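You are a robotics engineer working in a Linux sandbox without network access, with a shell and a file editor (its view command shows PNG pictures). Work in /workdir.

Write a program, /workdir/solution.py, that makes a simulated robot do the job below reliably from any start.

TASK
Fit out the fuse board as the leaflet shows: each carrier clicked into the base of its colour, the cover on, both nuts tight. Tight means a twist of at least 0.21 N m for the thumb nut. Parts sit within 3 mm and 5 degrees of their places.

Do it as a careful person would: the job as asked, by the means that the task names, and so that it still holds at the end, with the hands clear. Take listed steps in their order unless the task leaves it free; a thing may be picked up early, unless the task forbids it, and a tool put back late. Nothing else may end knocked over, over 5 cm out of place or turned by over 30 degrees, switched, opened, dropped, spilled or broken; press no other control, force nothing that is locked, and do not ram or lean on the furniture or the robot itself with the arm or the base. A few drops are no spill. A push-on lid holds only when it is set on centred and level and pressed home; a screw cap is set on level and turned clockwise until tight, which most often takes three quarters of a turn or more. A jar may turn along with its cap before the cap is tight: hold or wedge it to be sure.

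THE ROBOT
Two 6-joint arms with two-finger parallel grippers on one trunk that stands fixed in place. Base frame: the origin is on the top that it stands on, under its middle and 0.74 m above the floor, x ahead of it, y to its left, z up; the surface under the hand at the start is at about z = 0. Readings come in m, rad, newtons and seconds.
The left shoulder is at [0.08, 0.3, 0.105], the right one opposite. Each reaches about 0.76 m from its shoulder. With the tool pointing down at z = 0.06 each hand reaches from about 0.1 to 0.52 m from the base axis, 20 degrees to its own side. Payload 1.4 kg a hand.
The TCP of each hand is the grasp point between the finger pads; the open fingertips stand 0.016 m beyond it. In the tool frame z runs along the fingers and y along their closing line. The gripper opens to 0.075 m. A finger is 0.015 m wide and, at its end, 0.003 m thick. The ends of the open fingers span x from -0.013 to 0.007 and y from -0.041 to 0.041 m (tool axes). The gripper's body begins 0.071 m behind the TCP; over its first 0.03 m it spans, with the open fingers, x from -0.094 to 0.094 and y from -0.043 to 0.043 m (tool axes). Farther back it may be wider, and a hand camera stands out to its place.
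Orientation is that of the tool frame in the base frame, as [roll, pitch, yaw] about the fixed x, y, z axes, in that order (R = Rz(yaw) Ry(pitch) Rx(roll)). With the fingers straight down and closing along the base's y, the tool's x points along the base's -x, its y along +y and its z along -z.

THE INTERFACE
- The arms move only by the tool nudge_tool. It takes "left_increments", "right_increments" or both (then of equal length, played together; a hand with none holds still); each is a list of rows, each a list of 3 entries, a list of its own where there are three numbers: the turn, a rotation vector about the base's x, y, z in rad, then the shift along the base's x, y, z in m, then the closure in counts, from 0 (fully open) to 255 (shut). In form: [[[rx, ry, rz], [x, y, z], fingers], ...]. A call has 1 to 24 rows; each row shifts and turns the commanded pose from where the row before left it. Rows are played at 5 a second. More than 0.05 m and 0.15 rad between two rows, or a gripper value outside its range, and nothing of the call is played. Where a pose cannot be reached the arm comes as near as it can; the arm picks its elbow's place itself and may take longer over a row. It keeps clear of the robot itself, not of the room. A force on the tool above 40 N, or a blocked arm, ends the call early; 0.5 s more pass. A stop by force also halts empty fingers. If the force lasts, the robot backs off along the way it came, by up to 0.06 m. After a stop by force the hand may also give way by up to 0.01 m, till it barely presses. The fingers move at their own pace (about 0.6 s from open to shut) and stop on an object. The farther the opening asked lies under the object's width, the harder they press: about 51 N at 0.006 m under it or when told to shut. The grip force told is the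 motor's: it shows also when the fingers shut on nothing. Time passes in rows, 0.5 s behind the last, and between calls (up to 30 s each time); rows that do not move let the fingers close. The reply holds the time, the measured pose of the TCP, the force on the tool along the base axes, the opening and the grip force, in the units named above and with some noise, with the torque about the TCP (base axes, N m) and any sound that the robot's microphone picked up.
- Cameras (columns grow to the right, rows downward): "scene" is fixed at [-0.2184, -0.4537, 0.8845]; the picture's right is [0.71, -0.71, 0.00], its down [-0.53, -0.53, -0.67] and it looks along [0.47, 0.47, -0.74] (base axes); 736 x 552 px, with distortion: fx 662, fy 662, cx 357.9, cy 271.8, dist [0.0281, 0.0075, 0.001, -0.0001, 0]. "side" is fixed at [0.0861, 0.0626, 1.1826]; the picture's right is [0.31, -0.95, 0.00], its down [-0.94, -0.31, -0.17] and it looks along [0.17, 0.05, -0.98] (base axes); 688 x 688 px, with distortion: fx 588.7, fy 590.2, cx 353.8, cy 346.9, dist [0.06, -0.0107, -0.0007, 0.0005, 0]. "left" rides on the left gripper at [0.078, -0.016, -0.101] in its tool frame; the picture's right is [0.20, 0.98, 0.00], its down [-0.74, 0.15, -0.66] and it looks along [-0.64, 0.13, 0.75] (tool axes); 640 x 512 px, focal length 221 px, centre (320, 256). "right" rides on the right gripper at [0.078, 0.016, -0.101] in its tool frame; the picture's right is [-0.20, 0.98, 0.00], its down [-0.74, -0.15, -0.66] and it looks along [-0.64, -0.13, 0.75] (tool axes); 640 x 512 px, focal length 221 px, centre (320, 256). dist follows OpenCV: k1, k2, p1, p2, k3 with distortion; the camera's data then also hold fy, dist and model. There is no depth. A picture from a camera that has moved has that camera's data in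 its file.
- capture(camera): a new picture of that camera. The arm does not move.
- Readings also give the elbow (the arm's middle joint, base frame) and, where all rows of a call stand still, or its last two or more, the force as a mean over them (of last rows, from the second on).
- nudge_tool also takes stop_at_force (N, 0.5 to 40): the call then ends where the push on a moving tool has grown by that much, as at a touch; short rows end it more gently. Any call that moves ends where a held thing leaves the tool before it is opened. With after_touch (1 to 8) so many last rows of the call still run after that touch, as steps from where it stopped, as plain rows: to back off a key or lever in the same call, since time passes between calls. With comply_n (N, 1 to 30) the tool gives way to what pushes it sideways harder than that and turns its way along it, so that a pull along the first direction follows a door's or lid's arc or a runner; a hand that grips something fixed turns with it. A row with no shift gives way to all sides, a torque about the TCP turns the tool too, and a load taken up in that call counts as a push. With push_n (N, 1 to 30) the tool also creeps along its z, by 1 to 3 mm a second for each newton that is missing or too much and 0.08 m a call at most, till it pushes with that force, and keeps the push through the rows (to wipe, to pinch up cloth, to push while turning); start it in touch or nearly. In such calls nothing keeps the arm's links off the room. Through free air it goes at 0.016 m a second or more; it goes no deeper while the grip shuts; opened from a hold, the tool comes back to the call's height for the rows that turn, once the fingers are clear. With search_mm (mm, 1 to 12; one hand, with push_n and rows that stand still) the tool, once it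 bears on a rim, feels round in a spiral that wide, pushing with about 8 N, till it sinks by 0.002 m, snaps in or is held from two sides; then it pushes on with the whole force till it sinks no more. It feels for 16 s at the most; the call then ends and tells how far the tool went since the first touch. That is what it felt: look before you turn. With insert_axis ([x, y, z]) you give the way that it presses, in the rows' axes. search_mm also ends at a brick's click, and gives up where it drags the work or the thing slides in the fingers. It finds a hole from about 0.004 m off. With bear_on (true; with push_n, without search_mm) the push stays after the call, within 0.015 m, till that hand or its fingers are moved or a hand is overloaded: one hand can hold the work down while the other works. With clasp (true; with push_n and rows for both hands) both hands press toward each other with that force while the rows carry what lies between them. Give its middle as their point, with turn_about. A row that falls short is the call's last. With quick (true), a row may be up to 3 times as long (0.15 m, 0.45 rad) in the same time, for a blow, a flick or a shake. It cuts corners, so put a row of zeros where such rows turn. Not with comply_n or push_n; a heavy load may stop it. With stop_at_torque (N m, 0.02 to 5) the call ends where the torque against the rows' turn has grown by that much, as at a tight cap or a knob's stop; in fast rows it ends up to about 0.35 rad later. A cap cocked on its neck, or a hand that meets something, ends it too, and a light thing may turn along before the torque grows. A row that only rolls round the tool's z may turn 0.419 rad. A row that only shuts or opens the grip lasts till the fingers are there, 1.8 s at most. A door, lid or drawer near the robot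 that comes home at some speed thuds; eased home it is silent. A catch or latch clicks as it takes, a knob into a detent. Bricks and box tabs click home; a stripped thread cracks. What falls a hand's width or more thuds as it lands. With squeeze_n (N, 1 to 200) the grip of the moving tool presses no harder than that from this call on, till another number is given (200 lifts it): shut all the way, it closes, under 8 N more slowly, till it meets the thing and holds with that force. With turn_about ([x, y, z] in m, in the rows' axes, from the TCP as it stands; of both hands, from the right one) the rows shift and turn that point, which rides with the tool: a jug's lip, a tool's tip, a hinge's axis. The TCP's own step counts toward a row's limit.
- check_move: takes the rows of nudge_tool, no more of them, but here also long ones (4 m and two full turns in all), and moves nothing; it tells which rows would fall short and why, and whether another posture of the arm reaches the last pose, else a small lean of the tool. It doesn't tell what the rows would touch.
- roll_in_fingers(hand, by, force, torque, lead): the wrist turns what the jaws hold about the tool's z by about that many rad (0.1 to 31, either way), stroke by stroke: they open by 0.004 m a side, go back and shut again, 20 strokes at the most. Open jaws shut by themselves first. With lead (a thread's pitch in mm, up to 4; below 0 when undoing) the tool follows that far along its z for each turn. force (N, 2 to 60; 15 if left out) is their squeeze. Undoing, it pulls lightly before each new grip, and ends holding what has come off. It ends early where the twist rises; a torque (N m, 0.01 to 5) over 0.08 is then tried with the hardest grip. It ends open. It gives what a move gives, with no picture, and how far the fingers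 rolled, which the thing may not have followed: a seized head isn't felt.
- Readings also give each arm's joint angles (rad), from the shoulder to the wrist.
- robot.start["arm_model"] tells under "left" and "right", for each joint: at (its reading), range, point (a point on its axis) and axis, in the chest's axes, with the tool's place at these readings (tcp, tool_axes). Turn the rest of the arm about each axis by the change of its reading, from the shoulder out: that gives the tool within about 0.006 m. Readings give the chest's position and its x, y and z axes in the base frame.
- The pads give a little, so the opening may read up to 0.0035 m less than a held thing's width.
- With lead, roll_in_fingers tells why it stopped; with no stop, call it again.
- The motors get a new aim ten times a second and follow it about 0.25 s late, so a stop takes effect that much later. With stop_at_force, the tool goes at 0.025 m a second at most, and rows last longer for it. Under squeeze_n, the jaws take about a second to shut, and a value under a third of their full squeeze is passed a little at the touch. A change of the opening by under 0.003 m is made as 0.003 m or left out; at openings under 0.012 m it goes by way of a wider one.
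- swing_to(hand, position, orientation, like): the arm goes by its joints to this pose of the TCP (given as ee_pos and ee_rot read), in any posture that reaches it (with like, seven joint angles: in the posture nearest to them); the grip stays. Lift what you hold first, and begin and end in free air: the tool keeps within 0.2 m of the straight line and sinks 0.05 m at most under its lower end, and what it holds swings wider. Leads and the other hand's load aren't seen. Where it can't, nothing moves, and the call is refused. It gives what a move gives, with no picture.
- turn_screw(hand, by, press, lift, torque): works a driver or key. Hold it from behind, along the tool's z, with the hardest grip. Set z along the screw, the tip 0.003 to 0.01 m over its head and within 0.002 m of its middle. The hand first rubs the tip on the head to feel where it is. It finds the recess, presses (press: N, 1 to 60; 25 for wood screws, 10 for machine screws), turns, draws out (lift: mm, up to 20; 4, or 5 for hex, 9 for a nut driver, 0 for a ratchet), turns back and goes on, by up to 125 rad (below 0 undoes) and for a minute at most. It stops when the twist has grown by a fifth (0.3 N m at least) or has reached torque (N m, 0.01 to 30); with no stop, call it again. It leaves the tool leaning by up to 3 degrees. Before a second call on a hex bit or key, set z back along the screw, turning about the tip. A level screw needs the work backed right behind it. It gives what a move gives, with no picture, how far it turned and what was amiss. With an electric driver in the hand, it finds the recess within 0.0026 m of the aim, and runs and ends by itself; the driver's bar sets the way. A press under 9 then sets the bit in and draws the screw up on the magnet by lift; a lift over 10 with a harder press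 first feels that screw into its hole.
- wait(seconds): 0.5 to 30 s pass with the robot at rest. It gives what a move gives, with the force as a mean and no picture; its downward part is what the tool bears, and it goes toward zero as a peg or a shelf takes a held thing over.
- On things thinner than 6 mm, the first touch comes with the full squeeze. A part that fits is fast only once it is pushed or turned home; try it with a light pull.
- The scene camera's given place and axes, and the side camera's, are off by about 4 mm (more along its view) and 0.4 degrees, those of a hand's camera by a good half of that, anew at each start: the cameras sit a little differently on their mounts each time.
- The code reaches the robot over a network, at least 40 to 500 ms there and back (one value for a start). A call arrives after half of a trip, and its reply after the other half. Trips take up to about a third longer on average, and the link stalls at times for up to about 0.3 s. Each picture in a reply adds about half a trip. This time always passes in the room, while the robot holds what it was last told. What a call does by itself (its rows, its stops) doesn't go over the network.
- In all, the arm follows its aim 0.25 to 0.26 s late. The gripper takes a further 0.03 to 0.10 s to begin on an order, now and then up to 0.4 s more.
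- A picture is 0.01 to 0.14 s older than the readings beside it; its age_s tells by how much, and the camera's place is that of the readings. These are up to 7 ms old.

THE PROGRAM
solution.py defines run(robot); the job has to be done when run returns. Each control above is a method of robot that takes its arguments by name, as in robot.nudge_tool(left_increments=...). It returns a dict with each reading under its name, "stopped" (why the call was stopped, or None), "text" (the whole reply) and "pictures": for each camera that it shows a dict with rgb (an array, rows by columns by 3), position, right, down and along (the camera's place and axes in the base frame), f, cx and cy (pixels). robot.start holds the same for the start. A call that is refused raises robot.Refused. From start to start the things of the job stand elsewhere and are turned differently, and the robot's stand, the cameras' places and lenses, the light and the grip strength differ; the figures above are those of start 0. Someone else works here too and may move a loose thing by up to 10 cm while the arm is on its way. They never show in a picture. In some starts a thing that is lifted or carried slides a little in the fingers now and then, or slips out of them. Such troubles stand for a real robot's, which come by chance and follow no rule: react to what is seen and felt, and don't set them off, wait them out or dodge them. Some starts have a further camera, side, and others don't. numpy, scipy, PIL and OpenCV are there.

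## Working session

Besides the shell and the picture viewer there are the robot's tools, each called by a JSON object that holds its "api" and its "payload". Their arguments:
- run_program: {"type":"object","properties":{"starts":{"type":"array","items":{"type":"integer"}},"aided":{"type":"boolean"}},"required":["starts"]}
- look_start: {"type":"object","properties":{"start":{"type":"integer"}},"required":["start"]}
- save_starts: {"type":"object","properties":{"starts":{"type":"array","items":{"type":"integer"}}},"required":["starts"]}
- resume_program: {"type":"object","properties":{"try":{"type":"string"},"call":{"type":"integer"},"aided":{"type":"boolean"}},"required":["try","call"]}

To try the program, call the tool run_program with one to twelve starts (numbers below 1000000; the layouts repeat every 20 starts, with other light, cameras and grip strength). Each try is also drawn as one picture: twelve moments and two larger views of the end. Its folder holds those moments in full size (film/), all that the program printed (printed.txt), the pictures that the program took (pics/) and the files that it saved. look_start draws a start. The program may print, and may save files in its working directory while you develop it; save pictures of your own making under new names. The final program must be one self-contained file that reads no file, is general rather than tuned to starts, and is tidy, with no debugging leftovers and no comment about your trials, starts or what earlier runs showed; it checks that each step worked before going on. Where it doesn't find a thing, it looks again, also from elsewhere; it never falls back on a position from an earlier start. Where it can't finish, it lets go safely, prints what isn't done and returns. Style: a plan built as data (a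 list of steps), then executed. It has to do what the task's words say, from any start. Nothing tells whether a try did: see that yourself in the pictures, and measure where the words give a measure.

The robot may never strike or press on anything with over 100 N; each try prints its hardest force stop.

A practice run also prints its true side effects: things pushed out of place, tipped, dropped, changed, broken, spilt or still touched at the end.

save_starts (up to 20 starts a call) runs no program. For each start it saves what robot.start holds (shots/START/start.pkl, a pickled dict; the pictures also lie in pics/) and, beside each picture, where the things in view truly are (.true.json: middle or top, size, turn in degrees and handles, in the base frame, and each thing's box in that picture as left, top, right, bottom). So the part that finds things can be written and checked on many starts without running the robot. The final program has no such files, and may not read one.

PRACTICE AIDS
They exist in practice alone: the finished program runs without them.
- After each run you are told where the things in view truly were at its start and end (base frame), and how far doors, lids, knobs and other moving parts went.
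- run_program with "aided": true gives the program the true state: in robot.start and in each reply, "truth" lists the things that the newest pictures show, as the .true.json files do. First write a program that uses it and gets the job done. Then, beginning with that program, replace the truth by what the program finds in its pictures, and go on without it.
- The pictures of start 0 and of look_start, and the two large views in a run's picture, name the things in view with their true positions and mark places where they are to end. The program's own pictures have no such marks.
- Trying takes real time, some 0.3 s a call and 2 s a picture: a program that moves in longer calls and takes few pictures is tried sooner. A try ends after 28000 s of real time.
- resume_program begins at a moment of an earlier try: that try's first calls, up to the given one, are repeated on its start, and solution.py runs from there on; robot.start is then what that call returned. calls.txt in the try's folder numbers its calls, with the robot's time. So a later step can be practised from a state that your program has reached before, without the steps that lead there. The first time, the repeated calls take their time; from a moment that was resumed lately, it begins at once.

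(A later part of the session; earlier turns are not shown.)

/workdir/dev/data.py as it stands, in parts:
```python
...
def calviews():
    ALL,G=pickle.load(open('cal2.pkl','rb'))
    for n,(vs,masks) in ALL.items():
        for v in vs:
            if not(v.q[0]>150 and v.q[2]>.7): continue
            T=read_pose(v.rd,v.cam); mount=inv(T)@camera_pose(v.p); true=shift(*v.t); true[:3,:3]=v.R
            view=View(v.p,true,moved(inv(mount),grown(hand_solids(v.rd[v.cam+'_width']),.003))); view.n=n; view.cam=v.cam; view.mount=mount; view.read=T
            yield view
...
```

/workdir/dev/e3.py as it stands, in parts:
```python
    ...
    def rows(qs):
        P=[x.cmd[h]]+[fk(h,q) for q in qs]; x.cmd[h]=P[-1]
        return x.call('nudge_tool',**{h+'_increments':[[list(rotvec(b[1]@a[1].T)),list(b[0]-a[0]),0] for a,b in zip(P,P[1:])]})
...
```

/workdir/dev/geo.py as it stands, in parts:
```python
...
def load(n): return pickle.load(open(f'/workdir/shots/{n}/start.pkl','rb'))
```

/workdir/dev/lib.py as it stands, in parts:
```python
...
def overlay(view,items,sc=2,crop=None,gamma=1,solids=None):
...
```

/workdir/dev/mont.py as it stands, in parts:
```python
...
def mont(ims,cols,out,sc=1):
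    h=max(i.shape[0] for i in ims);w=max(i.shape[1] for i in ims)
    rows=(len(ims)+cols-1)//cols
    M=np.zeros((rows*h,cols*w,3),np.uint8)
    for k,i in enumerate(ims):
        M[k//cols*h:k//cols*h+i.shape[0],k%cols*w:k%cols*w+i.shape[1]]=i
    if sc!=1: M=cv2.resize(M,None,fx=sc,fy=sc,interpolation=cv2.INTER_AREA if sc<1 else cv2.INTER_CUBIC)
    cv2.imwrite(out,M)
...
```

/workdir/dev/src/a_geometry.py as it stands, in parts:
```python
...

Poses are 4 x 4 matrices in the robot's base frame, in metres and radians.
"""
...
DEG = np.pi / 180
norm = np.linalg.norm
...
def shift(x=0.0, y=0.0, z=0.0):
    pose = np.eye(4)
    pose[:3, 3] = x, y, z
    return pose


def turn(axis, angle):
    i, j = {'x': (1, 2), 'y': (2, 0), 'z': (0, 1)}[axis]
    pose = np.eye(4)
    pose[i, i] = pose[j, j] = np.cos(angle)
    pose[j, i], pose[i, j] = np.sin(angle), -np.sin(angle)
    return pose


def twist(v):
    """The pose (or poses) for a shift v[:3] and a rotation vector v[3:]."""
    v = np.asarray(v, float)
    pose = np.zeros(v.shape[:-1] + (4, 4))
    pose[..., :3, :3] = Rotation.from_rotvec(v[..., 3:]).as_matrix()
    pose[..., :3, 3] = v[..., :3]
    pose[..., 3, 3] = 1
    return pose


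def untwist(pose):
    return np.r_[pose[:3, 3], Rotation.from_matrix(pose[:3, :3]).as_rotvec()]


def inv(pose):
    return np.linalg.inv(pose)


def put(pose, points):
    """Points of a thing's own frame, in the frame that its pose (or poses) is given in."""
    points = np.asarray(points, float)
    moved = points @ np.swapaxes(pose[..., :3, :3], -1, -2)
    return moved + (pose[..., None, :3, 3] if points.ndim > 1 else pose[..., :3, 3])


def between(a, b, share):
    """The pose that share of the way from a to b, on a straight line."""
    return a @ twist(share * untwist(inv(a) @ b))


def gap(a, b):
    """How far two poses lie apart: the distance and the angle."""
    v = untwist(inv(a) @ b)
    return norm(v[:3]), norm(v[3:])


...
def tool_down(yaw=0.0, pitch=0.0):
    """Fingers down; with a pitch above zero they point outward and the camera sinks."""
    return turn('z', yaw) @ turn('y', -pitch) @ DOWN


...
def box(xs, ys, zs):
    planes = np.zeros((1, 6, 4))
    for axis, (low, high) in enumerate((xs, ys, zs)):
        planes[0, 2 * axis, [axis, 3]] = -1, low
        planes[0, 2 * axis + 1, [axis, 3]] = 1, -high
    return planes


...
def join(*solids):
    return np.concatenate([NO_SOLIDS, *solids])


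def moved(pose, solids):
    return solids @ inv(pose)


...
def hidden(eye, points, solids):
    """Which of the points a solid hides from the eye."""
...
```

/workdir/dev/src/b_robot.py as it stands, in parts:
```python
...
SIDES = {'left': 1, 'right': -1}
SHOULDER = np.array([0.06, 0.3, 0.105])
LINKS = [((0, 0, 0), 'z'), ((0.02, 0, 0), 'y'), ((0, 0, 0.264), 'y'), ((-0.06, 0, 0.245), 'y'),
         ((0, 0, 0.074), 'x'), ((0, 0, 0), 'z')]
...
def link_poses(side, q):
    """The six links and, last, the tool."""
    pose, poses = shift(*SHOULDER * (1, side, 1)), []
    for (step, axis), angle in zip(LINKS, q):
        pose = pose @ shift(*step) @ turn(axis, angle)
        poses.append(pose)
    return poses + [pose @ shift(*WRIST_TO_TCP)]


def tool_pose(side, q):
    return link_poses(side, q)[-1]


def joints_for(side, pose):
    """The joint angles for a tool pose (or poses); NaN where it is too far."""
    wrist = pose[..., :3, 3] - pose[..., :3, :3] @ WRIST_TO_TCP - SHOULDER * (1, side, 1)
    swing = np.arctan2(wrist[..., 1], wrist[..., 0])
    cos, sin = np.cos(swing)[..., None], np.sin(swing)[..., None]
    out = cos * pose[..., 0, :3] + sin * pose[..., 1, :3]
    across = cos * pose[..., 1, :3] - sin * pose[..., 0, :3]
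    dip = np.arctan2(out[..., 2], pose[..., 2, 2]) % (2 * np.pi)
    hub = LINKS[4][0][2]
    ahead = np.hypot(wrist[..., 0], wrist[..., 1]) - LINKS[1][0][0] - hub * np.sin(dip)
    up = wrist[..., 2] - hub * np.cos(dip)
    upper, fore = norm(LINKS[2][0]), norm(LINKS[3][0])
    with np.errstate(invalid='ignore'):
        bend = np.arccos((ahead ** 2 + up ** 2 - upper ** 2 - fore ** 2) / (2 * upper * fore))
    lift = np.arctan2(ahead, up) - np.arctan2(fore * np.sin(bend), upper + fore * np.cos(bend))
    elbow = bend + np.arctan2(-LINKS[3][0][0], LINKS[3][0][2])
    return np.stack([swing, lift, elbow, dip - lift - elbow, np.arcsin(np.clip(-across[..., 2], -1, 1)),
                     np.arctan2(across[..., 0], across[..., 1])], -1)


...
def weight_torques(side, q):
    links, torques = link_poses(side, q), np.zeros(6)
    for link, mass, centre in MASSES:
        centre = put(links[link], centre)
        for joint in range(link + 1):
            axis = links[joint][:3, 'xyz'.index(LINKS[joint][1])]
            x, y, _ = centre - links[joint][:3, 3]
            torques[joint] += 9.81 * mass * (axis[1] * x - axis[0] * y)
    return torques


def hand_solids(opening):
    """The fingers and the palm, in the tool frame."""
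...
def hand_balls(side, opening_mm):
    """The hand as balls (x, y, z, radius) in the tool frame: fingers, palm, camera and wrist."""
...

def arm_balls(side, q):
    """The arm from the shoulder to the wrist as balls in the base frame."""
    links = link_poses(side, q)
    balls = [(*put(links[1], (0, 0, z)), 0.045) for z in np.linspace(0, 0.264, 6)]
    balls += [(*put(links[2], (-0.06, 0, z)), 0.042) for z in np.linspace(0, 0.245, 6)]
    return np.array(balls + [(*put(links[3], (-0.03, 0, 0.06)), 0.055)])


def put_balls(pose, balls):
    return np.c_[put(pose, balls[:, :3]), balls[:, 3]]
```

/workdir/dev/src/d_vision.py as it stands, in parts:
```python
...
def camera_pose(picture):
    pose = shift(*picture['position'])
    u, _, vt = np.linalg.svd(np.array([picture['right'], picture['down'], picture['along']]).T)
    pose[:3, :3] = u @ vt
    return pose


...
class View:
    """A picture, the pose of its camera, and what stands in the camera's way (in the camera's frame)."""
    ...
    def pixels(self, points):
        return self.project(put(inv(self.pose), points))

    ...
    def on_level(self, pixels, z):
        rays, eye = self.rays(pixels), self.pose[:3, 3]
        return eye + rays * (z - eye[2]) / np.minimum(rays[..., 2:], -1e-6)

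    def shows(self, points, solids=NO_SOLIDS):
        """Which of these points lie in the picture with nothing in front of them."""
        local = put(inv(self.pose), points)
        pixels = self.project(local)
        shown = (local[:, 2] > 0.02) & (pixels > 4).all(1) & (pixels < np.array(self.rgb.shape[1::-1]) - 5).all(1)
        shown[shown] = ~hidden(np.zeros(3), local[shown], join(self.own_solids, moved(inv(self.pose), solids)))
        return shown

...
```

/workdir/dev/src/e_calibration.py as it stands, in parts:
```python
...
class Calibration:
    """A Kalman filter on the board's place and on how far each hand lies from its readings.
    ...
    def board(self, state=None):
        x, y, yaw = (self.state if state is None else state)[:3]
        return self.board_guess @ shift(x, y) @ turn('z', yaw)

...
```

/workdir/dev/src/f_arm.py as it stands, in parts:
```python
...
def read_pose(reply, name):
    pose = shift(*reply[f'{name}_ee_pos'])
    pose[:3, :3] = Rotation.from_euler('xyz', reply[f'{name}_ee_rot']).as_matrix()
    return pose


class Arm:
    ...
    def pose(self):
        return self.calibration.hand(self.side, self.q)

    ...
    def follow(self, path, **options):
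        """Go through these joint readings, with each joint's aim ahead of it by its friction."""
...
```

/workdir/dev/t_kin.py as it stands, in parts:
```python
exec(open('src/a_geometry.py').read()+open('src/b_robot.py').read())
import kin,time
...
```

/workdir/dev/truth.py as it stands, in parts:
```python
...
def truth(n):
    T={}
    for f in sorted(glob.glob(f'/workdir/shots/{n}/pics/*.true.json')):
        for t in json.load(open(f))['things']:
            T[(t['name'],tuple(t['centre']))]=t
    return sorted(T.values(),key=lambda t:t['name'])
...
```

```bash
cd /workdir; cat dev/src/e_calibration.py dev/src/f_arm.py; cat dev/lib.py dev/data.py dev/devhead.py dev/phead.py
```

```text
# ---------------------------------------------------------------------------- where the hands truly are

class Calibration:
    """A Kalman filter on the board's place and on how far each hand lies from its readings.

    The board is the landmark. An arm has lasting errors (joint zeros, sag under its weight, the tool's
    seat) and passing ones (joints, tool) that fade as it moves on.
    """
    ARM = np.r_[[1.4 * DEG] * 6, [0.15 * DEG] * 4, [2.5 * MM] * 3, [0.5 * DEG] * 3,
                [0.2 * DEG] * 6, [0.6 * MM] * 3, [0.1 * DEG] * 3]
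    PASSING = np.arange(len(ARM)) >= 16
    FADING_TRAVEL = 0.8

    def __init__(self):
        self.board_guess = None
        self.prior = np.r_[12 * MM, 12 * MM, 2 * DEG, self.ARM, self.ARM]
        self.state = np.zeros(len(self.prior))
        self.covariance = np.diag(self.prior ** 2)
        self.rows = {side: 3 + k * len(self.ARM) + np.arange(len(self.ARM)) for k, side in enumerate((1, -1))}
        self.posture = {1: np.zeros(6), -1: np.zeros(6)}

    def board(self, state=None):
        x, y, yaw = (self.state if state is None else state)[:3]
        return self.board_guess @ shift(x, y) @ turn('z', yaw)

    def fading(self, side, q):
        return np.where(self.PASSING, np.exp(-norm(q - self.posture[side]) / self.FADING_TRAVEL), 1)

    def hand(self, side, q, state=None):
        """The true pose of the tool at these joint readings."""
        errors = (self.state if state is None else state)[self.rows[side]] * self.fading(side, q)
        zeros, sag, seat, joints, tool = np.split(errors, (6, 10, 16, 22))
        bent = np.r_[0, sag + 0.12 * DEG, 0] * (weight_torques(side, q) - (0, 6, 5, 0, 0, 0))
        return tool_pose(side, q + zeros + bent + joints) @ twist(seat + tool)

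    def readings_for(self, side, goal):
        """The joint readings at which the tool truly has this pose; NaN where there are none."""
        q = joints_for(side, goal)
        for _ in range(3):
            if np.isfinite(q).all():
                q = joints_for(side, goal @ inv(self.hand(side, q)) @ tool_pose(side, q))
        return q

    def arrive(self, side, q):
        kept = np.ones(len(self.state))
        kept[self.rows[side]] = self.fading(side, q)
        self.state = self.state * kept
        self.covariance = self.covariance * np.outer(kept, kept) + np.diag(self.prior ** 2 * (1 - kept ** 2))
        self.posture[side] = q

    def learn(self, side, q, view, shape, solids):
        """Find the board in a hand's picture and correct the filter; tells whether it was found."""
        self.arrive(side, q)
        board, hand = self.board(), self.hand(side, q)
        mount = inv(hand) @ view.pose
        slopes = np.zeros((6, len(self.state)))
        for row in (0, 1, 2, *self.rows[side]):
            state = self.state + 1e-6 * (np.arange(len(self.state)) == row)
            slopes[:, row] = untwist(inv(board) @ hand @ inv(self.hand(side, q, state)) @ self.board(state)) / 1e-6
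        expected = slopes @ self.covariance @ slopes.T
        for widened in (1.5, 1.0, 2.5):
            found = fit(view, shape, board, widened * np.linalg.cholesky(expected), solids)
            if found.count < 150:
                return False
            if found.support > 0.68:
                break
        else:
            return False
        gain = self.covariance @ slopes.T @ inv(np.eye(6) + found.weight @ expected)
        self.state = self.state + gain @ (found.weight @ untwist(inv(board) @ found.pose) + found.pull)
        self.covariance = self.covariance - gain @ found.weight @ slopes @ self.covariance
        self.covariance = (self.covariance + self.covariance.T) / 2
        view.pose = self.hand(side, q) @ mount
        return True


# ---------------------------------------------------------------------------- moving an arm

class Trouble(Exception):
    """A step went wrong; it may be tried again."""


def read_pose(reply, name):
    pose = shift(*reply[f'{name}_ee_pos'])
    pose[:3, :3] = Rotation.from_euler('xyz', reply[f'{name}_ee_rot']).as_matrix()
    return pose


class Arm:
    """One arm. Goals are true poses; the aim is what the motors were last told, which friction keeps ahead."""
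    BACKLASH = np.array([0.14, 0, 0, 0, 0.08, 0.06]) * DEG
    FRICTION = np.array([0.35, 0.3, 0.4, 0.48, 0.55, 0.4]) * DEG
    FRICTION_PER_NM = np.array([0, 0.055, 0, 0, 0, 0]) * DEG

    def __init__(self, robot, name, calibration):
        self.robot, self.name, self.side, self.calibration = robot, name, SIDES[name], calibration
        self.reply = robot.start
        self.aim, self.aim_known = read_pose(self.reply, name), False
        self.mount = inv(self.aim) @ camera_pose(robot.start['pictures'][name])
        self.q = joints_for(self.side, self.aim)
        self.closure = 0
        self.heard = ''

    @property
    def pose(self):
        return self.calibration.hand(self.side, self.q)

    @property
    def opening(self):
        return self.reply[f'{self.name}_width']

    def call(self, control, **arguments):
        self.reply = getattr(self.robot, control)(**arguments)
        self.heard += self.reply['text']
        motors = joints_for(self.side, read_pose(self.reply, self.name))
        self.q = np.clip(self.q, motors - self.BACKLASH, motors + self.BACKLASH)
        return self.reply

    def find_aim(self):
        """After a stop the aim is only roughly known: set it anew, to where the hand is."""
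        if not self.aim_known:
            try:
                here = read_pose(self.reply, self.name)
                self.call('swing_to', hand=self.name, position=list(self.reply[f'{self.name}_ee_pos']),
                          orientation=list(self.reply[f'{self.name}_ee_rot']),
                          like=list(self.reply[f'{self.name}_joint angles']))
                self.aim, self.aim_known = here, True
            except self.robot.Refused:
                pass

    def send(self, aims, **options):
        """Play these aims as rows; tells whether all of them were played."""
        rows, previous = [], self.aim
        for aim in aims:
            step = aim[:3, 3] - previous[:3, 3]
            spin = Rotation.from_matrix(aim[:3, :3] @ previous[:3, :3].T).as_rotvec()
            count = int(max(norm(step) / 0.048, norm(spin) / 0.145)) + 1
            rows += [[list(spin / count), list(step / count), self.closure]] * count
            previous = aim
        for first in range(0, len(rows), 24):
            reply = self.call('nudge_tool', **{f'{self.name}_increments': rows[first:first + 24]}, **options)
            if reply['stopped'] or 'out of reach' in reply['text']:
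                self.aim, self.aim_known = read_pose(reply, self.name), False
                return False
        self.aim = previous
        if 'push_n' in options or 'comply_n' in options:
            self.aim, self.aim_known = read_pose(self.reply, self.name), False
        return True

    def friction(self, q):
        return self.FRICTION + self.FRICTION_PER_NM * abs(weight_torques(self.side, q))

    def follow(self, path, **options):
        """Go through these joint readings, with each joint's aim ahead of it by its friction."""
        if not np.isfinite(path).all():
            raise Trouble('a pose is out of reach')
        start, friction = self.q, self.friction(path[-1])
        lead = np.nan_to_num(joints_for(self.side, self.aim) - start)
        aims, previous = [], start
        for q in path:
            way = np.where(abs(q - previous) > 0.02 * DEG, np.sign(q - previous), 0)
            lead = np.where(way == 0, lead, way * np.maximum(way * lead, friction))
            lead = np.clip(lead, -2 * friction, 2 * friction)
            aims.append(tool_pose(self.side, np.clip(q + lead, LOWEST - 0.1, HIGHEST + 0.02)))
            previous = q
        return self.send(aims, **options)

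    def go(self, goal, pace=0.02, **options):
        """Move the tool in a straight line, by so much a row at the most."""
        start = self.pose
        distance, angle = gap(start, goal)
        count = int(max(distance / pace, angle / (4 * pace))) + 1
        shares = np.arange(1, count + 1) / count
        return self.follow([self.calibration.readings_for(self.side, between(start, goal, share))
                            for share in shares], **options)

    def settle(self, goal, within=0.5 * MM, tries=4):
        for _ in range(tries):
            distance, angle = gap(self.pose, goal)
            if distance < within and angle < 10 * within:
                break
            if not self.go(goal, pace=0.008):
                raise Trouble('the hand met something')

    def grip(self, opening, force=None):
        """Open to this width or, with a force, close on what lies between the fingers."""
        self.closure = int(np.clip(round(255 * (1 - opening / FULL_OPENING)), 0, 255))
        self.send([self.aim], squeeze_n=force or 200)

    def picture(self):
        picture = self.robot.capture(camera=self.name)['pictures'][self.name]
        return View(picture, self.pose @ self.mount, moved(inv(self.mount), grown(hand_solids(self.opening), 2 * MM)))

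import glob,pickle,time,sys,os
for _f in sorted(glob.glob('/workdir/dev/src/*.py')): exec(compile(open(_f).read(),_f,'exec'))
from mont import mont
import truth as TR
np.set_printoptions(precision=4,suppress=True,linewidth=170)
def read_pose(r,h):
    T=shift(*r[h+'_ee_pos']); T[:3,:3]=Rotation.from_euler('xyz',r[h+'_ee_rot']).as_matrix(); return T
def tw(v): return np.r_[v[:3]*1e3,np.degrees(v[3:])].round(2)
def overlay(view,items,sc=2,crop=None,gamma=1,solids=None):
    im=cv2.resize((255*(np.clip(view.rgb[...,::-1],0,255)/255)**gamma).astype(np.uint8),None,fx=sc,fy=sc,interpolation=cv2.INTER_CUBIC)
    for shape,pose,col in items:
        t=trace(view,shape,pose,NO_SOLIDS if solids is None else solids,step=3/sc*1.5)
        for p in t.pixels: cv2.circle(im,tuple(np.round(((p+.5)*sc-.5)*16).astype(int)),10,col,-1,cv2.LINE_AA,4)
    if crop is not None:
        c,r=crop; c=np.clip(np.round(np.array(c)*sc).astype(int),0,None); r=(np.broadcast_to(r,2)*sc).astype(int); im=np.pad(im,((r[1],r[1]),(r[0],r[0]),(0,0)))[c[1]:c[1]+2*r[1],c[0]:c[0]+2*r[0]]
    return im
exec(open('lib.py').read())
from ef import V
def part_pose(t):
    c=np.array(t['centre']); T=shift(*c)@turn('z',t['yaw']*DEG)
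    if t['name']=='fuse base': return T@turn('z',90*DEG)
    if t['name']=='fuse carrier':
        if t['tilt']==0: return T@shift(z=.007)@turn('z',90*DEG)
        return T@turn('y',t['tilt']*DEG)@shift(z=.0068)@turn('z',90*DEG)
    return T
def board_of(n):
    H=[t for t in TR.truth(n%20) if t['name']=='carrier holder'][0]['centre']; return shift(round((H[0]+.1078-.033)/.05)*.05+.0328,round((H[1]+.285)/.05)*.05)
def calviews():
    ALL,G=pickle.load(open('cal2.pkl','rb'))
    for n,(vs,masks) in ALL.items():
        for v in vs:
            if not(v.q[0]>150 and v.q[2]>.7): continue
            T=read_pose(v.rd,v.cam); mount=inv(T)@camera_pose(v.p); true=shift(*v.t); true[:3,:3]=v.R
            view=View(v.p,true,moved(inv(mount),grown(hand_solids(v.rd[v.cam+'_width']),.003))); view.n=n; view.cam=v.cam; view.mount=mount; view.read=T
            yield view
def fitp(items,fn,g,keys,reaches=(4,3,2,1.5,1.5)):
    """items: (view,pose,solids); fn(g)->Shape"""
    g=dict(g)
    for reach in reaches:
        S=fn(g); dS=[]
        for k in keys: h=dict(g); h[k]+=1e-5; dS.append((fn(h).edges-S.edges)[:,:2]/1e-5)
        dS=np.array(dS); J=[];r=[];w=[];E=[]
        for v,pose,solids in items:
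            t=trace(v,S,pose,solids)
            if len(t.points)<5: continue
            off,st=v.nearest_edges(t.pixels,t.normals,reach); a,b=S.edges[t.edge,0],S.edges[t.edge,1]; u=norm(t.points-a,axis=1)/norm(b-a,axis=1)
            dP=dS[:,t.edge,0]*(1-u)[:,None]+dS[:,t.edge,1]*u[:,None]
            J.append(np.einsum('knj,nj->nk',dP,t.slopes[:,:3])); r.append(off); w.append(np.clip(st/.3,0,1)**2); E.append(t.edge)
        J=np.vstack(J);r=np.concatenate(r);w=np.concatenate(w);E=np.concatenate(E);x=np.zeros(len(keys))
        for i in range(5):
            ww=w/(1+((r-J@x)/(.35*reach))**2)**1.5; x=np.linalg.solve((J.T*ww)@J+np.eye(len(keys))/.003**2,(J.T*ww)@r)
        for k,d in zip(keys,x): g[k]+=d
    res=r-J@x
    print({k:round(float(g[k])*1e3,2) for k in keys},'med res',np.median(np.abs(res)).round(2),'n',len(r))
    return g,(E,res,w)

import pickle, time
def tw(v): return np.r_[v[:3]*1e3,np.degrees(v[3:])].round(2)
np.set_printoptions(precision=4,suppress=True,linewidth=200)
class Logged:
    def __init__(s,robot):
        s.r=robot; s.start=robot.start; s.Refused=robot.Refused; s.log=[('start',{},s.slim(robot.start))]; s.last=robot.start; s.n=0; s.truth=robot.start.get('truth')
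    def slim(s,r): return {**r,'pictures':{c:{k:v for k,v in p.items() if k!='rgb'} for c,p in r.get('pictures',{}).items()}}
    def __getattr__(s,name):
        def call(**k):
            try: r=getattr(s.r,name)(**k)
            except s.Refused as e:
                s.log.append((name,k,{'refused':str(e)})); print('   REFUSED',name,str(e)[:200]); raise
            s.n+=1; s.log.append((name,k,s.slim(r)))
            if 'truth' in r: s.truth=r['truth']
            if 't' in r: s.last=r
            extra=[l for l in r['text'].split('\n') if l and not l.startswith(('stops so far','left_','right_','chest','t:','left joints','right joints'))] if name!='capture' else []
            if extra: print('   [%d %.0fs]'%(s.n,s.last['t']),' | '.join(extra)[:330])
            return r
        return call
    def save(s): pickle.dump(s.log,open('log.pkl','wb'))
def part_pose(t):
    c=np.array(t['centre']); T=shift(*c)@turn('z',t['yaw']*DEG)
    if t['name']=='fuse base': return T@turn('z',90*DEG)
    if t['name']=='fuse carrier':
        if t['tilt']<20: return T@shift(z=.007)@turn('z',90*DEG)
        return T@turn('y',t['tilt']*DEG)@shift(z=.0068)@turn('z',90*DEG)
    return T
def near(rb,name,p):
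    T=rb.truth['things'] if isinstance(rb.truth,dict) else rb.truth
    c=[t for t in T if t['name']==name]
    return min(c,key=lambda t:norm(np.array(t['centre'])-p)) if c else None
def jgo(a,goal):
    a.find_aim(); q1=a.calibration.readings_for(a.side,goal); q0=a.q; n=int(abs(q1-q0).max()/.1)+2
    a.follow([q0+(q1-q0)*k/n for k in range(1,n+1)])
def look(a,extra=None,solids=NO_SOLIDS):
    v=a.picture(); ok=a.calibration.learn(a.side,a.q,v,board_shape(),solids); return v,ok
def show(a,tag,goal=None):
    print(tag,'t',a.reply['t'],'err',None if goal is None else tw(untwist(inv(goal)@a.pose)),'F',a.reply[a.name+'_contact_force'],'w',a.opening,a.reply[a.name+'_gripper_force'])
def say(rb,name,p):
    t=near(rb,name,p); print('   TRUE',t and (t['centre'],t['yaw'],t['tilt']))
def run(robot):
    rb=Logged(robot)
    try: body(rb)
    finally: rb.save()
```

```bash
cd /workdir/dev; cat truth.py mont.py p3.py ho.py; python truth.py | head -60; ls ../runs ../shots | head -70
```

```text
import json,glob
def truth(n):
    T={}
    for f in sorted(glob.glob(f'/workdir/shots/{n}/pics/*.true.json')):
        for t in json.load(open(f))['things']:
            T[(t['name'],tuple(t['centre']))]=t
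    return sorted(T.values(),key=lambda t:t['name'])
if __name__=='__main__':
  for n in range(20):
    T=truth(n)
    print(n,len(T))
    for nm in ['fuse base','fuse carrier','thumb nut','fuse cover','carrier holder']:
        print('  ',nm[-6:],' '.join('(%d,%d,%d|%d%s)'%(*[round(c*1000) for c in t['centre']],t['yaw'],'' if t['tilt']==(90 if nm=='fuse carrier' else 0) else ' TILT%d'%t['tilt']) for t in T if t['name']==nm))
    o={t['name'] for t in T}-{'fuse base','fuse carrier','thumb nut','fuse cover','carrier holder'}
    if o: print(o)
import cv2,sys,numpy as np
def mont(ims,cols,out,sc=1):
    h=max(i.shape[0] for i in ims);w=max(i.shape[1] for i in ims)
    rows=(len(ims)+cols-1)//cols
    M=np.zeros((rows*h,cols*w,3),np.uint8)
    for k,i in enumerate(ims):
        M[k//cols*h:k//cols*h+i.shape[0],k%cols*w:k%cols*w+i.shape[1]]=i
    if sc!=1: M=cv2.resize(M,None,fx=sc,fy=sc,interpolation=cv2.INTER_AREA if sc<1 else cv2.INTER_CUBIC)
    cv2.imwrite(out,M)
if __name__=='__main__':
    mont([cv2.imread(f) for f in sys.argv[4:]],int(sys.argv[2]),sys.argv[1],float(sys.argv[3]))
def body(rb):
    cal=Calibration(); cal.board_guess=shift(.483,.05); L=Arm(rb,'left',cal); R=Arm(rb,'right',cal)
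    for p,yaw,pitch in (((.40,.12,.15),-.4,.4),((.36,.05,.16),0,.3),((.48,.09,.09),0,.38)):
        jgo(L,shift(*p)@tool_down(yaw,pitch)); print(look(L)[1],cal.board()[:2,3])
    rng=np.random.default_rng(1); q0=joints_for(1,L.aim); d=np.zeros(6); out=[]
    for i in range(70):
        if i%4==0: way=rng.choice([-1,1],6); way=np.where(abs(d)>1*DEG,-np.sign(d),way)
        d=d+way*rng.uniform(.1,.7,6)*DEG
        L.send([tool_pose(1,q0+d)]); qa=L.q
        if i%5==0: L.call('wait',seconds=1.5)
        v=L.picture(); f=fit(v,board_shape(),cal.board(),spread(2,.5)); true=cal.board()@inv(f.pose)@v.pose@inv(L.mount)
        out.append((q0+d,qa,L.q,true,L.pose,f.support,L.reply['left_joint angles']))
    pickle.dump(out,open('steps.pkl','wb'))
from kin import *
import itertools
def giver_in_part(sw,cam,pitch):
    # tool z along sw*W (into the part), camera toward top (cam=+1) or blades (-1)
    z=np.array([0,sw,0.]); x=np.array([0,0,cam*1.]); y=np.cross(z,x); R=np.array([x,y,z]).T
    return R@ry(np.radians(pitch))
def best(giver,sw,cam,gp,P,N=30000):
    recv='left' if giver=='right' else 'right'; rng=np.random.default_rng(0)
    Rg=giver_in_part(sw,cam,gp); Rr=ry(-np.radians(P))@DOWN; out=[]
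    Rs=Rot.random(N,random_state=1).as_matrix()
    for R in Rs:
        p=rng.uniform((0.25,-0.1,0.16),(0.42,0.1,0.3))
        a=margin(ik(giver,p,R@Rg))
        if a<0.2: continue
        b=min(margin(ik(recv,p-R@Rr[:,2]*d,R@Rr)) for d in(0,0.06))
        out.append((min(a,b),p,R))
    return max(out,key=lambda t:t[0])
if __name__=='__main__':
  np.set_printoptions(precision=2,suppress=True)
  for sw,cam,gp,P in itertools.product((1,-1),(1,-1),(0,),(10,35)):
    m,p,R=best('right',sw,cam,gp,P); Rg=R@giver_in_part(sw,cam,gp); Rr=R@ry(-np.radians(P))@DOWN
    print(sw,cam,gp,P,'m %.2f'%m,p,'gz',Rg[:,2],'gx',Rg[:,0],'rz',Rr[:,2],'rx',Rr[:,0])
0 16
   e base (328,200,12|-174) (317,31,12|106) (258,140,12|115) (465,286,12|13) (227,194,12|94) (263,279,12|80)
   arrier (189,-115,11|2) (313,-52,11|-38) (225,-43,11|3) (184,104,11|55) (354,-403,11|87) (139,-42,11|-41)
   mb nut (191,-318,8|20) (121,-183,8|101)
    cover (346,507,32|164)
   holder (375,-235,10|-90)
1 16
   e base (478,380,12|-18) (144,67,12|-137) (250,133,12|-17) (328,200,12|105) (133,183,12|-170) (297,5,12|-41)
   arrier (173,-53,11|-171) (320,105,11|177) (142,-234,11|168) (266,-94,11|5) (259,-183,11|-9) (469,-323,11|-122)
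   mb nut (288,-368,8|-29) (345,-389,8|-166)
    cover (340,530,32|162)
   holder (375,-185,10|-90)
2 16
   e base (277,-61,12|-12) (304,410,12|-81) (180,158,12|-61) (250,0,12|-86) (363,174,12|-121) (98,13,12|-43)
   arrier (234,-141,11|68) (268,-535,11|-5) (348,-527,11|-85) (164,-78,11|-35) (173,-276,11|-157) (193,-467,11|-53)
   mb nut (203,-211,8|-160) (357,-461,8|-178)
    cover (305,279,32|-3)
   holder (325,-335,10|-90)
3 16
   e base (419,160,12|153) (205,129,12|19) (267,-118,12|-77) (484,197,12|64) (233,47,12|94) (487,126,12|59)
   arrier (298,-185,11|6) (167,-444,11|20) (273,-273,11|-6) (321,-560,11|164) (414,-555,11|99) (348,-279,19|177 TILT0)
   mb nut (186,-273,8|150) (162,-375,8|-122)
    cover (358,285,32|3)
   holder (375,-385,10|-90)
4 16
   e base (455,275,12|-155) (234,202,12|-106) (211,109,12|165) (148,10,12|119) (333,362,12|-107) (227,324,12|159)
   arrier (381,-377,11|-89) (178,-264,11|157) (449,-180,11|-72) (208,-399,11|127) (243,29,11|132) (175,-156,11|110)
   mb nut (215,-96,8|108) (282,-426,8|174)
    cover (132,473,32|8)
   holder (325,-235,10|-90)
5 16
   e base (198,159,12|173) (121,34,12|171) (134,133,12|69) (185,44,12|-130) (268,347,12|-85) (273,66,12|105)
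   arrier (391,-190,15|-92 TILT105) (258,-472,11|-166) (411,-425,11|11) (208,-163,11|150) (256,-90,11|-19) (173,-45,11|65)
   mb nut (179,-229,8|24) (219,-411,8|-85)
    cover (277,429,32|-176)
   holder (325,-285,10|-90)
6 16
   e base (335,61,12|-172) (399,428,12|78) (539,189,12|133) (373,213,12|25) (255,-19,12|-137) (345,-26,12|72)
   arrier (214,-375,11|-4) (472,-530,11|-96) (292,-453,11|-19) (280,-535,11|-119) (265,-199,11|-79) (549,-247,14|-96 TILT101)
   mb nut (531,-394,8|89) (293,-305,8|-30)
    cover (395,320,32|0)
   holder (425,-335,10|-90)
7 16
   e base (354,238,12|-119) (339,-10,12|103) (559,160,12|-30) (192,-54,12|112) (368,99,12|-146) (125,174,12|92)
   arrier (378,-76,11|-7) (259,-213,11|-79) (563,-269,11|-53) (450,-289,26|-21 TILT0) (207,-351,11|-43) (527,-402,11|16)
   mb nut (368,-475,8|-77) (298,-373,8|-3)
    cover (470,304,32|-87)
   holder (410,-353,10|-86)
8 16
   e base (401,379,12|154) (178,271,12|-49) (342,121,12|8) (504,343,12|3) (339,285,12|-169) (290,197,12|64)
   arrier (220,-159,11|47) (308,-207,11|-20) (317,37,11|-32) (526,-300,11|-116) (191,53,11|148) (529,-172,11|-20)
   mb nut (462,-322,8|-75) (334,-31,8|115)
    cover (360,542,32|-36)
   holder (425,-185,10|-90)
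9 16
   e base (321,249,12|-73) (320,321,12|35) (520,312,12|35) (332,177,12|69) (287,108,12|47) (165,164,12|92)
   arrier (306,-336,11|127) (282,-141,11|-113) (528,-361,11|5) (436,-367,11|-76) (370,39,11|45) (501,-485,11|-125)
   mb nut (371,-468,8|114) (281,-228,8|138)
    cover (380,440,32|179)
   holder (425,-235,10|-90)
../runs:
002_start0
003_start0
003_start16
003_start4
004_start4
005_start0
007_start0
008_start0

../shots:
0
1
10
11
12
13
14
15
16
17
18
19
2
20
21
22
23
24
25
26
27
28
29
3
30
31
32
33
34
35
36
37
38
39
4
5
6
7
8
9
```

View /workdir/start0/pics/000_scene.png

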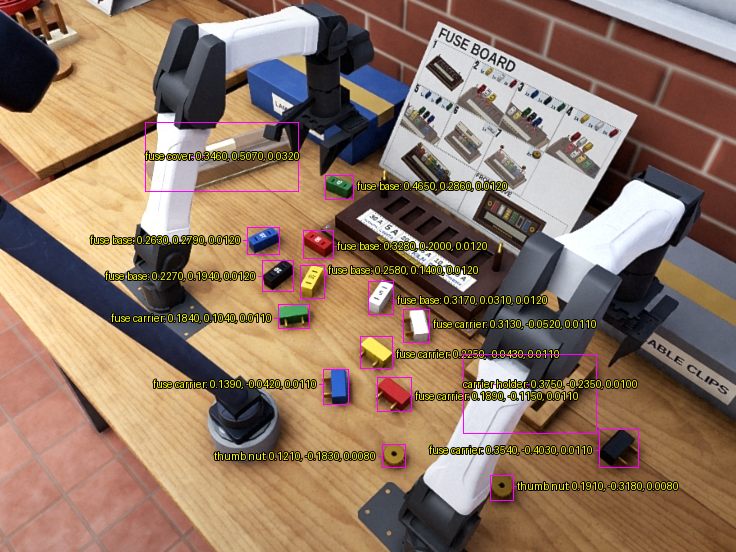

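```bash
cd /workdir/dev; cat > t_big.py <<'E'
exec(open('data.py').read())
VS=list(calviews())
def best(name,k=4,dmin=0):
    out=[]
    for v in VS:
        for t in TR.truth(v.n):
            if t['name']!=name: continue
            c=np.array(t['centre']); r=max(t['size'][:2])/2*.7
            pts=c+np.array([[0,0,0],[r,0,0],[-r,0,0],[0,r,0],[0,-r,0]])
            if v.shows(pts).all(): out.append((norm(c-v.pose[:3,3]),v,t))
    out.sort(key=lambda x:x[0]); return out
if __name__=='__main__':
  ims=[]
  for name in ['thumb nut','fuse cover','carrier holder']:
    o=best(name); print(name,len(o),o[0][2])
    seen={}
    for d,v,t in o:
        if seen.get(v.n,0)>=1: continue
        seen[v.n]=seen.get(v.n,0)+1
        r=(40,30) if name=='thumb nut' else (160,120)
        ims.append(overlay(v,[],sc=400/2/r[0],crop=(v.pixels(np.array(t['centre'])),r))[:300,:400]); print(v.n,round(d,3))
  mont(ims,3,'o.png')
E
python t_big.py
```

```text
thumb nut 131 {'name': 'thumb nut', 'centre': [0.323, -0.454, 0.008], 'size': [0.03, 0.03, 0.016], 'yaw': 162.0, 'tilt': 0, 'foot_top_z': [0.0, 0.016], 'box': [572, 343, 592, 361]}
16 0.211
4 0.232
0 0.252
fuse cover 20 {'name': 'fuse cover', 'centre': [0.397, 0.219, 0.032], 'size': [0.3, 0.074, 0.064], 'yaw': -3.0, 'tilt': 0, 'foot_top_z': [0.0, 0.064], 'box': [128, 249, 183, 440]}
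16 0.28
0 0.331
4 0.486
carrier holder 83 {'name': 'carrier holder', 'centre': [0.375, -0.235, 0.01], 'size': [0.14, 0.15, 0.02], 'yaw': -90.0, 'tilt': 0, 'foot_top_z': [0.0, 0.02], 'box': [493, 313, 581, 406]}
0 0.237
16 0.244
4 0.252
```

View /workdir/dev/o.png

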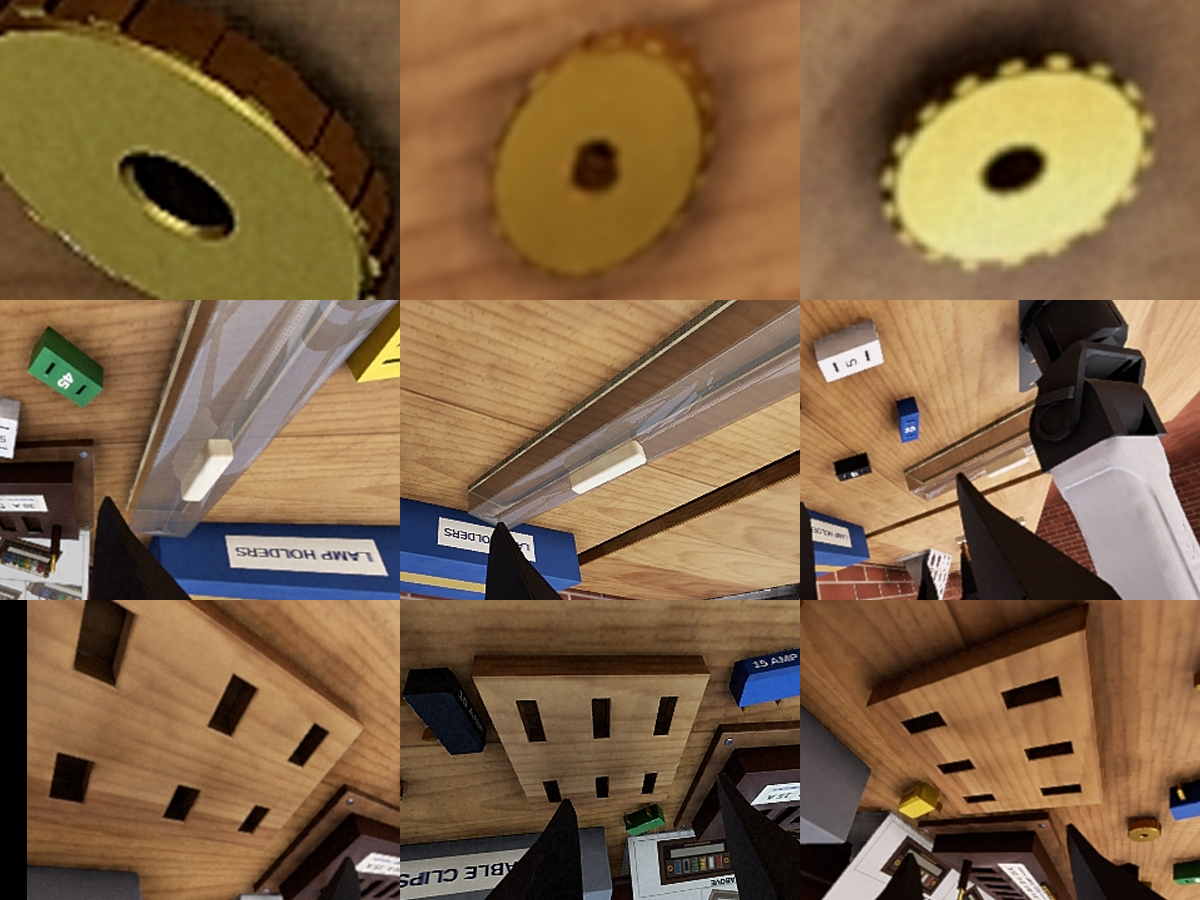

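```bash
cd /workdir/dev; cp -r src src_ctx2; python - <<'E'
import re
def sub(f,a,b):
    s=open(f).read(); assert s.count(a)==1,(f,a,s.count(a)); open(f,'w').write(s.replace(a,b))
f='src/a_geometry.py'
sub(f,'''    pose = np.eye(4)
    pose[:3, 3] = x, y, z
    return pose
''','''    pose = np.zeros(np.broadcast(x, y, z).shape + (4, 4)) + np.eye(4)
    pose[..., 0, 3], pose[..., 1, 3], pose[..., 2, 3] = x, y, z
    return pose
''')
sub(f,'''    pose = np.eye(4)
    pose[i, i] = pose[j, j] = np.cos(angle)
    pose[j, i], pose[i, j] = np.sin(angle), -np.sin(angle)
''','''    pose = np.zeros(np.shape(angle) + (4, 4)) + np.eye(4)
    pose[..., i, i] = pose[..., j, j] = np.cos(angle)
    pose[..., j, i], pose[..., i, j] = np.sin(angle), -np.sin(angle)
''')
sub(f,'''Poses are 4 x 4 matrices in the robot's base frame, in metres and radians.''','''Poses are 4 x 4 matrices in the robot's base frame, in metres and radians. Most helpers take
whole arrays of poses or joint angles as well.''')
sub(f,'''    """The pose (or poses) for a shift v[:3] and a rotation vector v[3:]."""''','''    """The pose for a shift v[:3] and a rotation vector v[3:]."""''')
sub(f,'''    return np.r_[pose[:3, 3], Rotation.from_matrix(pose[:3, :3]).as_rotvec()]''','''    return np.concatenate([pose[..., :3, 3], Rotation.from_matrix(pose[..., :3, :3]).as_rotvec()], -1)''')
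sub(f,'''that its pose (or poses) is given in''','''that its pose is given in''')
sub(f,'''    moved = points @ np.swapaxes(pose[..., :3, :3], -1, -2)
    return moved + (''','''    turned = points @ np.swapaxes(pose[..., :3, :3], -1, -2)
    return turned + (''')
sub(f,'''def between(a, b, share):
    """The pose that share of the way from a to b, on a straight line."""
    return a @ twist(share * untwist(inv(a) @ b))
''','''def line(a, b, count):
    """So many poses on the straight way from a to b; the last one is b."""
    return a @ twist(np.arange(1, count + 1)[:, None] / count * untwist(inv(a) @ b))
''')
sub(f,'''    return norm(v[:3]), norm(v[3:])''','''    return norm(v[..., :3], axis=-1), norm(v[..., 3:], axis=-1)''')
f='src/b_robot.py'
sub(f,'''    for (step, axis), angle in zip(LINKS, q):''','''    for (step, axis), angle in zip(LINKS, np.moveaxis(q, -1, 0)):''')
sub(f,'''for a tool pose (or poses); NaN''','''for a tool pose; NaN''')
sub(f,'''    links, torques = link_poses(side, q), np.zeros(6)
''','''    links, torques = link_poses(side, q), np.zeros(q.shape)
''')
sub(f,'''            axis = links[joint][:3, 'xyz'.index(LINKS[joint][1])]
            x, y, _ = centre - links[joint][:3, 3]
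            torques[joint] += 9.81 * mass * (axis[1] * x - axis[0] * y)
''','''            axis = links[joint][..., :3, 'xyz'.index(LINKS[joint][1])]
            lever = centre - links[joint][..., :3, 3]
            torques[..., joint] += 9.81 * mass * (axis[..., 1] * lever[..., 0] - axis[..., 0] * lever[..., 1])
''')
s=open(f).read(); s=s[:s.index('def arm_balls')]+'''def put_balls(pose, balls):
    centres = put(pose, balls[:, :3])
    return np.concatenate([centres, np.broadcast_to(balls[:, 3:], centres.shape[:-1] + (1,))], -1)


def arm_balls(side, q):
    """The arm from the shoulder to the wrist as balls in the base frame."""
    links = link_poses(side, q)
    balls = {1: [(0, 0, z, 0.045) for z in np.linspace(0.06, 0.264, 5)],
             2: [(-0.06, 0, z, 0.042) for z in np.linspace(0, 0.245, 6)],
             3: [(-0.03, 0, 0.06, 0.055)]}
    return np.concatenate([put_balls(links[k], np.array(balls[k])) for k in balls], -2)


def arm_solids(side, q, opening):
    """The whole arm but for its foot, in the base frame."""
    links = link_poses(side, q)
    camera = box((-0.01, 0.10), np.add((-0.02, 0.02), -0.016 * side), (-0.14, -0.088))
    wrist = box((-0.084, -0.004), (-0.04, 0.04), (-0.21, -0.10))
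    return join(moved(links[1], box((-0.04, 0.04), (-0.045, 0.045), (-0.04, 0.30))),
                moved(links[2], box((-0.10, -0.02), (-0.042, 0.042), (-0.04, 0.28))),
                moved(links[3], box((-0.08, 0.03), (-0.04, 0.04), (-0.03, 0.11))),
                moved(links[6], join(hand_solids(opening), camera, wrist)))


def foot_solids(side):
    return moved(shift(SHOULDER[0], side * SHOULDER[1]),
                 join(box((-0.04, 0.04), (-0.10, 0.10), (0, 0.012)), box((-0.045, 0.05), (-0.048, 0.048), (0, 0.15))))


MAST = join(box((-0.055, 0.055), (-0.055, 0.055), (0, 0.07)), box((-0.03, 0.03), (-0.03, 0.03), (0, 1.2)))
'''
open(f,'w').write(s)
f='src/e_calibration.py'
s=open(f).read()
a=s.index('    def board(self'); b=s.index('    def arrive')
s=s[:a]+'''    def board(self, state=None):
        x, y, yaw = (self.state if state is None else state)[..., :3].T
        return self.board_guess @ shift(x, y) @ turn('z', yaw)

    def fading(self, side, q):
        travel = norm(q - self.posture[side], axis=-1, keepdims=True)
        return np.where(self.PASSING, np.exp(-travel / self.FADING_TRAVEL), 1)

    def errors(self, side, q, state=None):
        """What the true joint angles have beyond these readings, and the tool's pose on its seat."""
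        errors = (self.state if state is None else state)[..., self.rows[side]] * self.fading(side, q)
        zeros, sag, seat, joints, tool = np.split(errors, (6, 10, 16, 22), -1)
        bent = (sag + 0.12 * DEG) @ np.eye(6)[1:5] * (weight_torques(side, q) - (0, 6, 5, 0, 0, 0))
        return zeros + bent + joints, twist(seat + tool)

    def hand(self, side, q, state=None):
        """The true pose of the tool at these joint readings."""
        offsets, seat = self.errors(side, q, state)
        return tool_pose(side, q + offsets) @ seat

    def readings_for(self, side, goal):
        """The joint readings at which the tool truly has this pose; NaN where there are none."""
        q = joints_for(side, goal)
        for _ in range(3):
            offsets, seat = self.errors(side, np.where(np.isfinite(q), q, self.posture[side]))
            q = joints_for(side, goal @ inv(seat)) - offsets
        return q

'''+s[b:]
s=s.replace('''        slopes = np.zeros((6, len(self.state)))
        for row in (0, 1, 2, *self.rows[side]):
            state = self.state + 1e-6 * (np.arange(len(self.state)) == row)
            slopes[:, row] = untwist(inv(board) @ hand @ inv(self.hand(side, q, state)) @ self.board(state)) / 1e-6
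''','''        states = self.state + 1e-6 * np.eye(len(self.state))
        slopes = untwist(inv(board) @ hand @ inv(self.hand(side, q, states)) @ self.board(states)).T / 1e-6
''')
open(f,'w').write(s)
f='src/f_arm.py'
sub(f,'''        shares = np.arange(1, count + 1) / count
        return self.follow([self.calibration.readings_for(self.side, between(start, goal, share))
                            for share in shares], **options)''','''        return self.follow(self.calibration.readings_for(self.side, line(start, goal, count)), **options)''')
E
cat > t_v.py <<'E'
exec(open('data.py').read())
c=Calibration(); rng=np.random.default_rng(0); c.state=rng.normal(size=len(c.state))*c.prior; c.board_guess=shift(.5)
G=shift(rng.uniform(.2,.4,500),rng.uniform(0,.4,500),.1)@tool_down(rng.uniform(-1,1,500),rng.uniform(0,.6,500))
t=time.time(); q=c.readings_for(1,G); print(time.time()-t); ok=np.isfinite(q).all(1); d,a=gap(c.hand(1,q[ok]),G[ok]); print(ok.mean(),d.max(),a.max(),np.median(d))
t=time.time(); q=c.readings_for(1,G[0]); print(time.time()-t,q, arm_balls(1,q).shape, arm_solids(1,q,.03).shape, hand_balls(1,40).shape)
# overlay robot solids on scene picture
ims=[]
for n in (0,7):
  st=pickle.load(open(f'../shots/{n}/start.pkl','rb')); p=st['pictures']['scene']; v=View(p,camera_pose(p))
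  S=join(MAST,*[join(foot_solids(s),arm_solids(s,joints_for(s,read_pose(st,h)),.075)) for h,s in SIDES.items()])
  px=np.stack(np.meshgrid(np.arange(0,v.rgb.shape[1]),np.arange(0,v.rgb.shape[0])),-1).reshape(-1,2)
  m=np.concatenate([hidden(v.pose[:3,3],v.on_level(c,0),S) for c in np.array_split(px,40)]).reshape(v.rgb.shape[:2]).astype(np.uint8)
  im=v.rgb[...,::-1].astype(np.uint8).copy(); im[cv2.morphologyEx(m,cv2.MORPH_GRADIENT,np.ones((2,2)))>0]=(0,255,0); ims.append(im)
mont(ims,2,'o.png')
E
python t_v.py
```

```text
0.004969120025634766
1.0 9.3804024425346e-09 3.981896395751796e-08 3.4911921491901435e-09
0.0009481906890869141 [-0.6076 -0.5406  2.3115  1.1404 -0.4149 -1.0896] (12, 4) (14, 6, 4) (264, 4)
```

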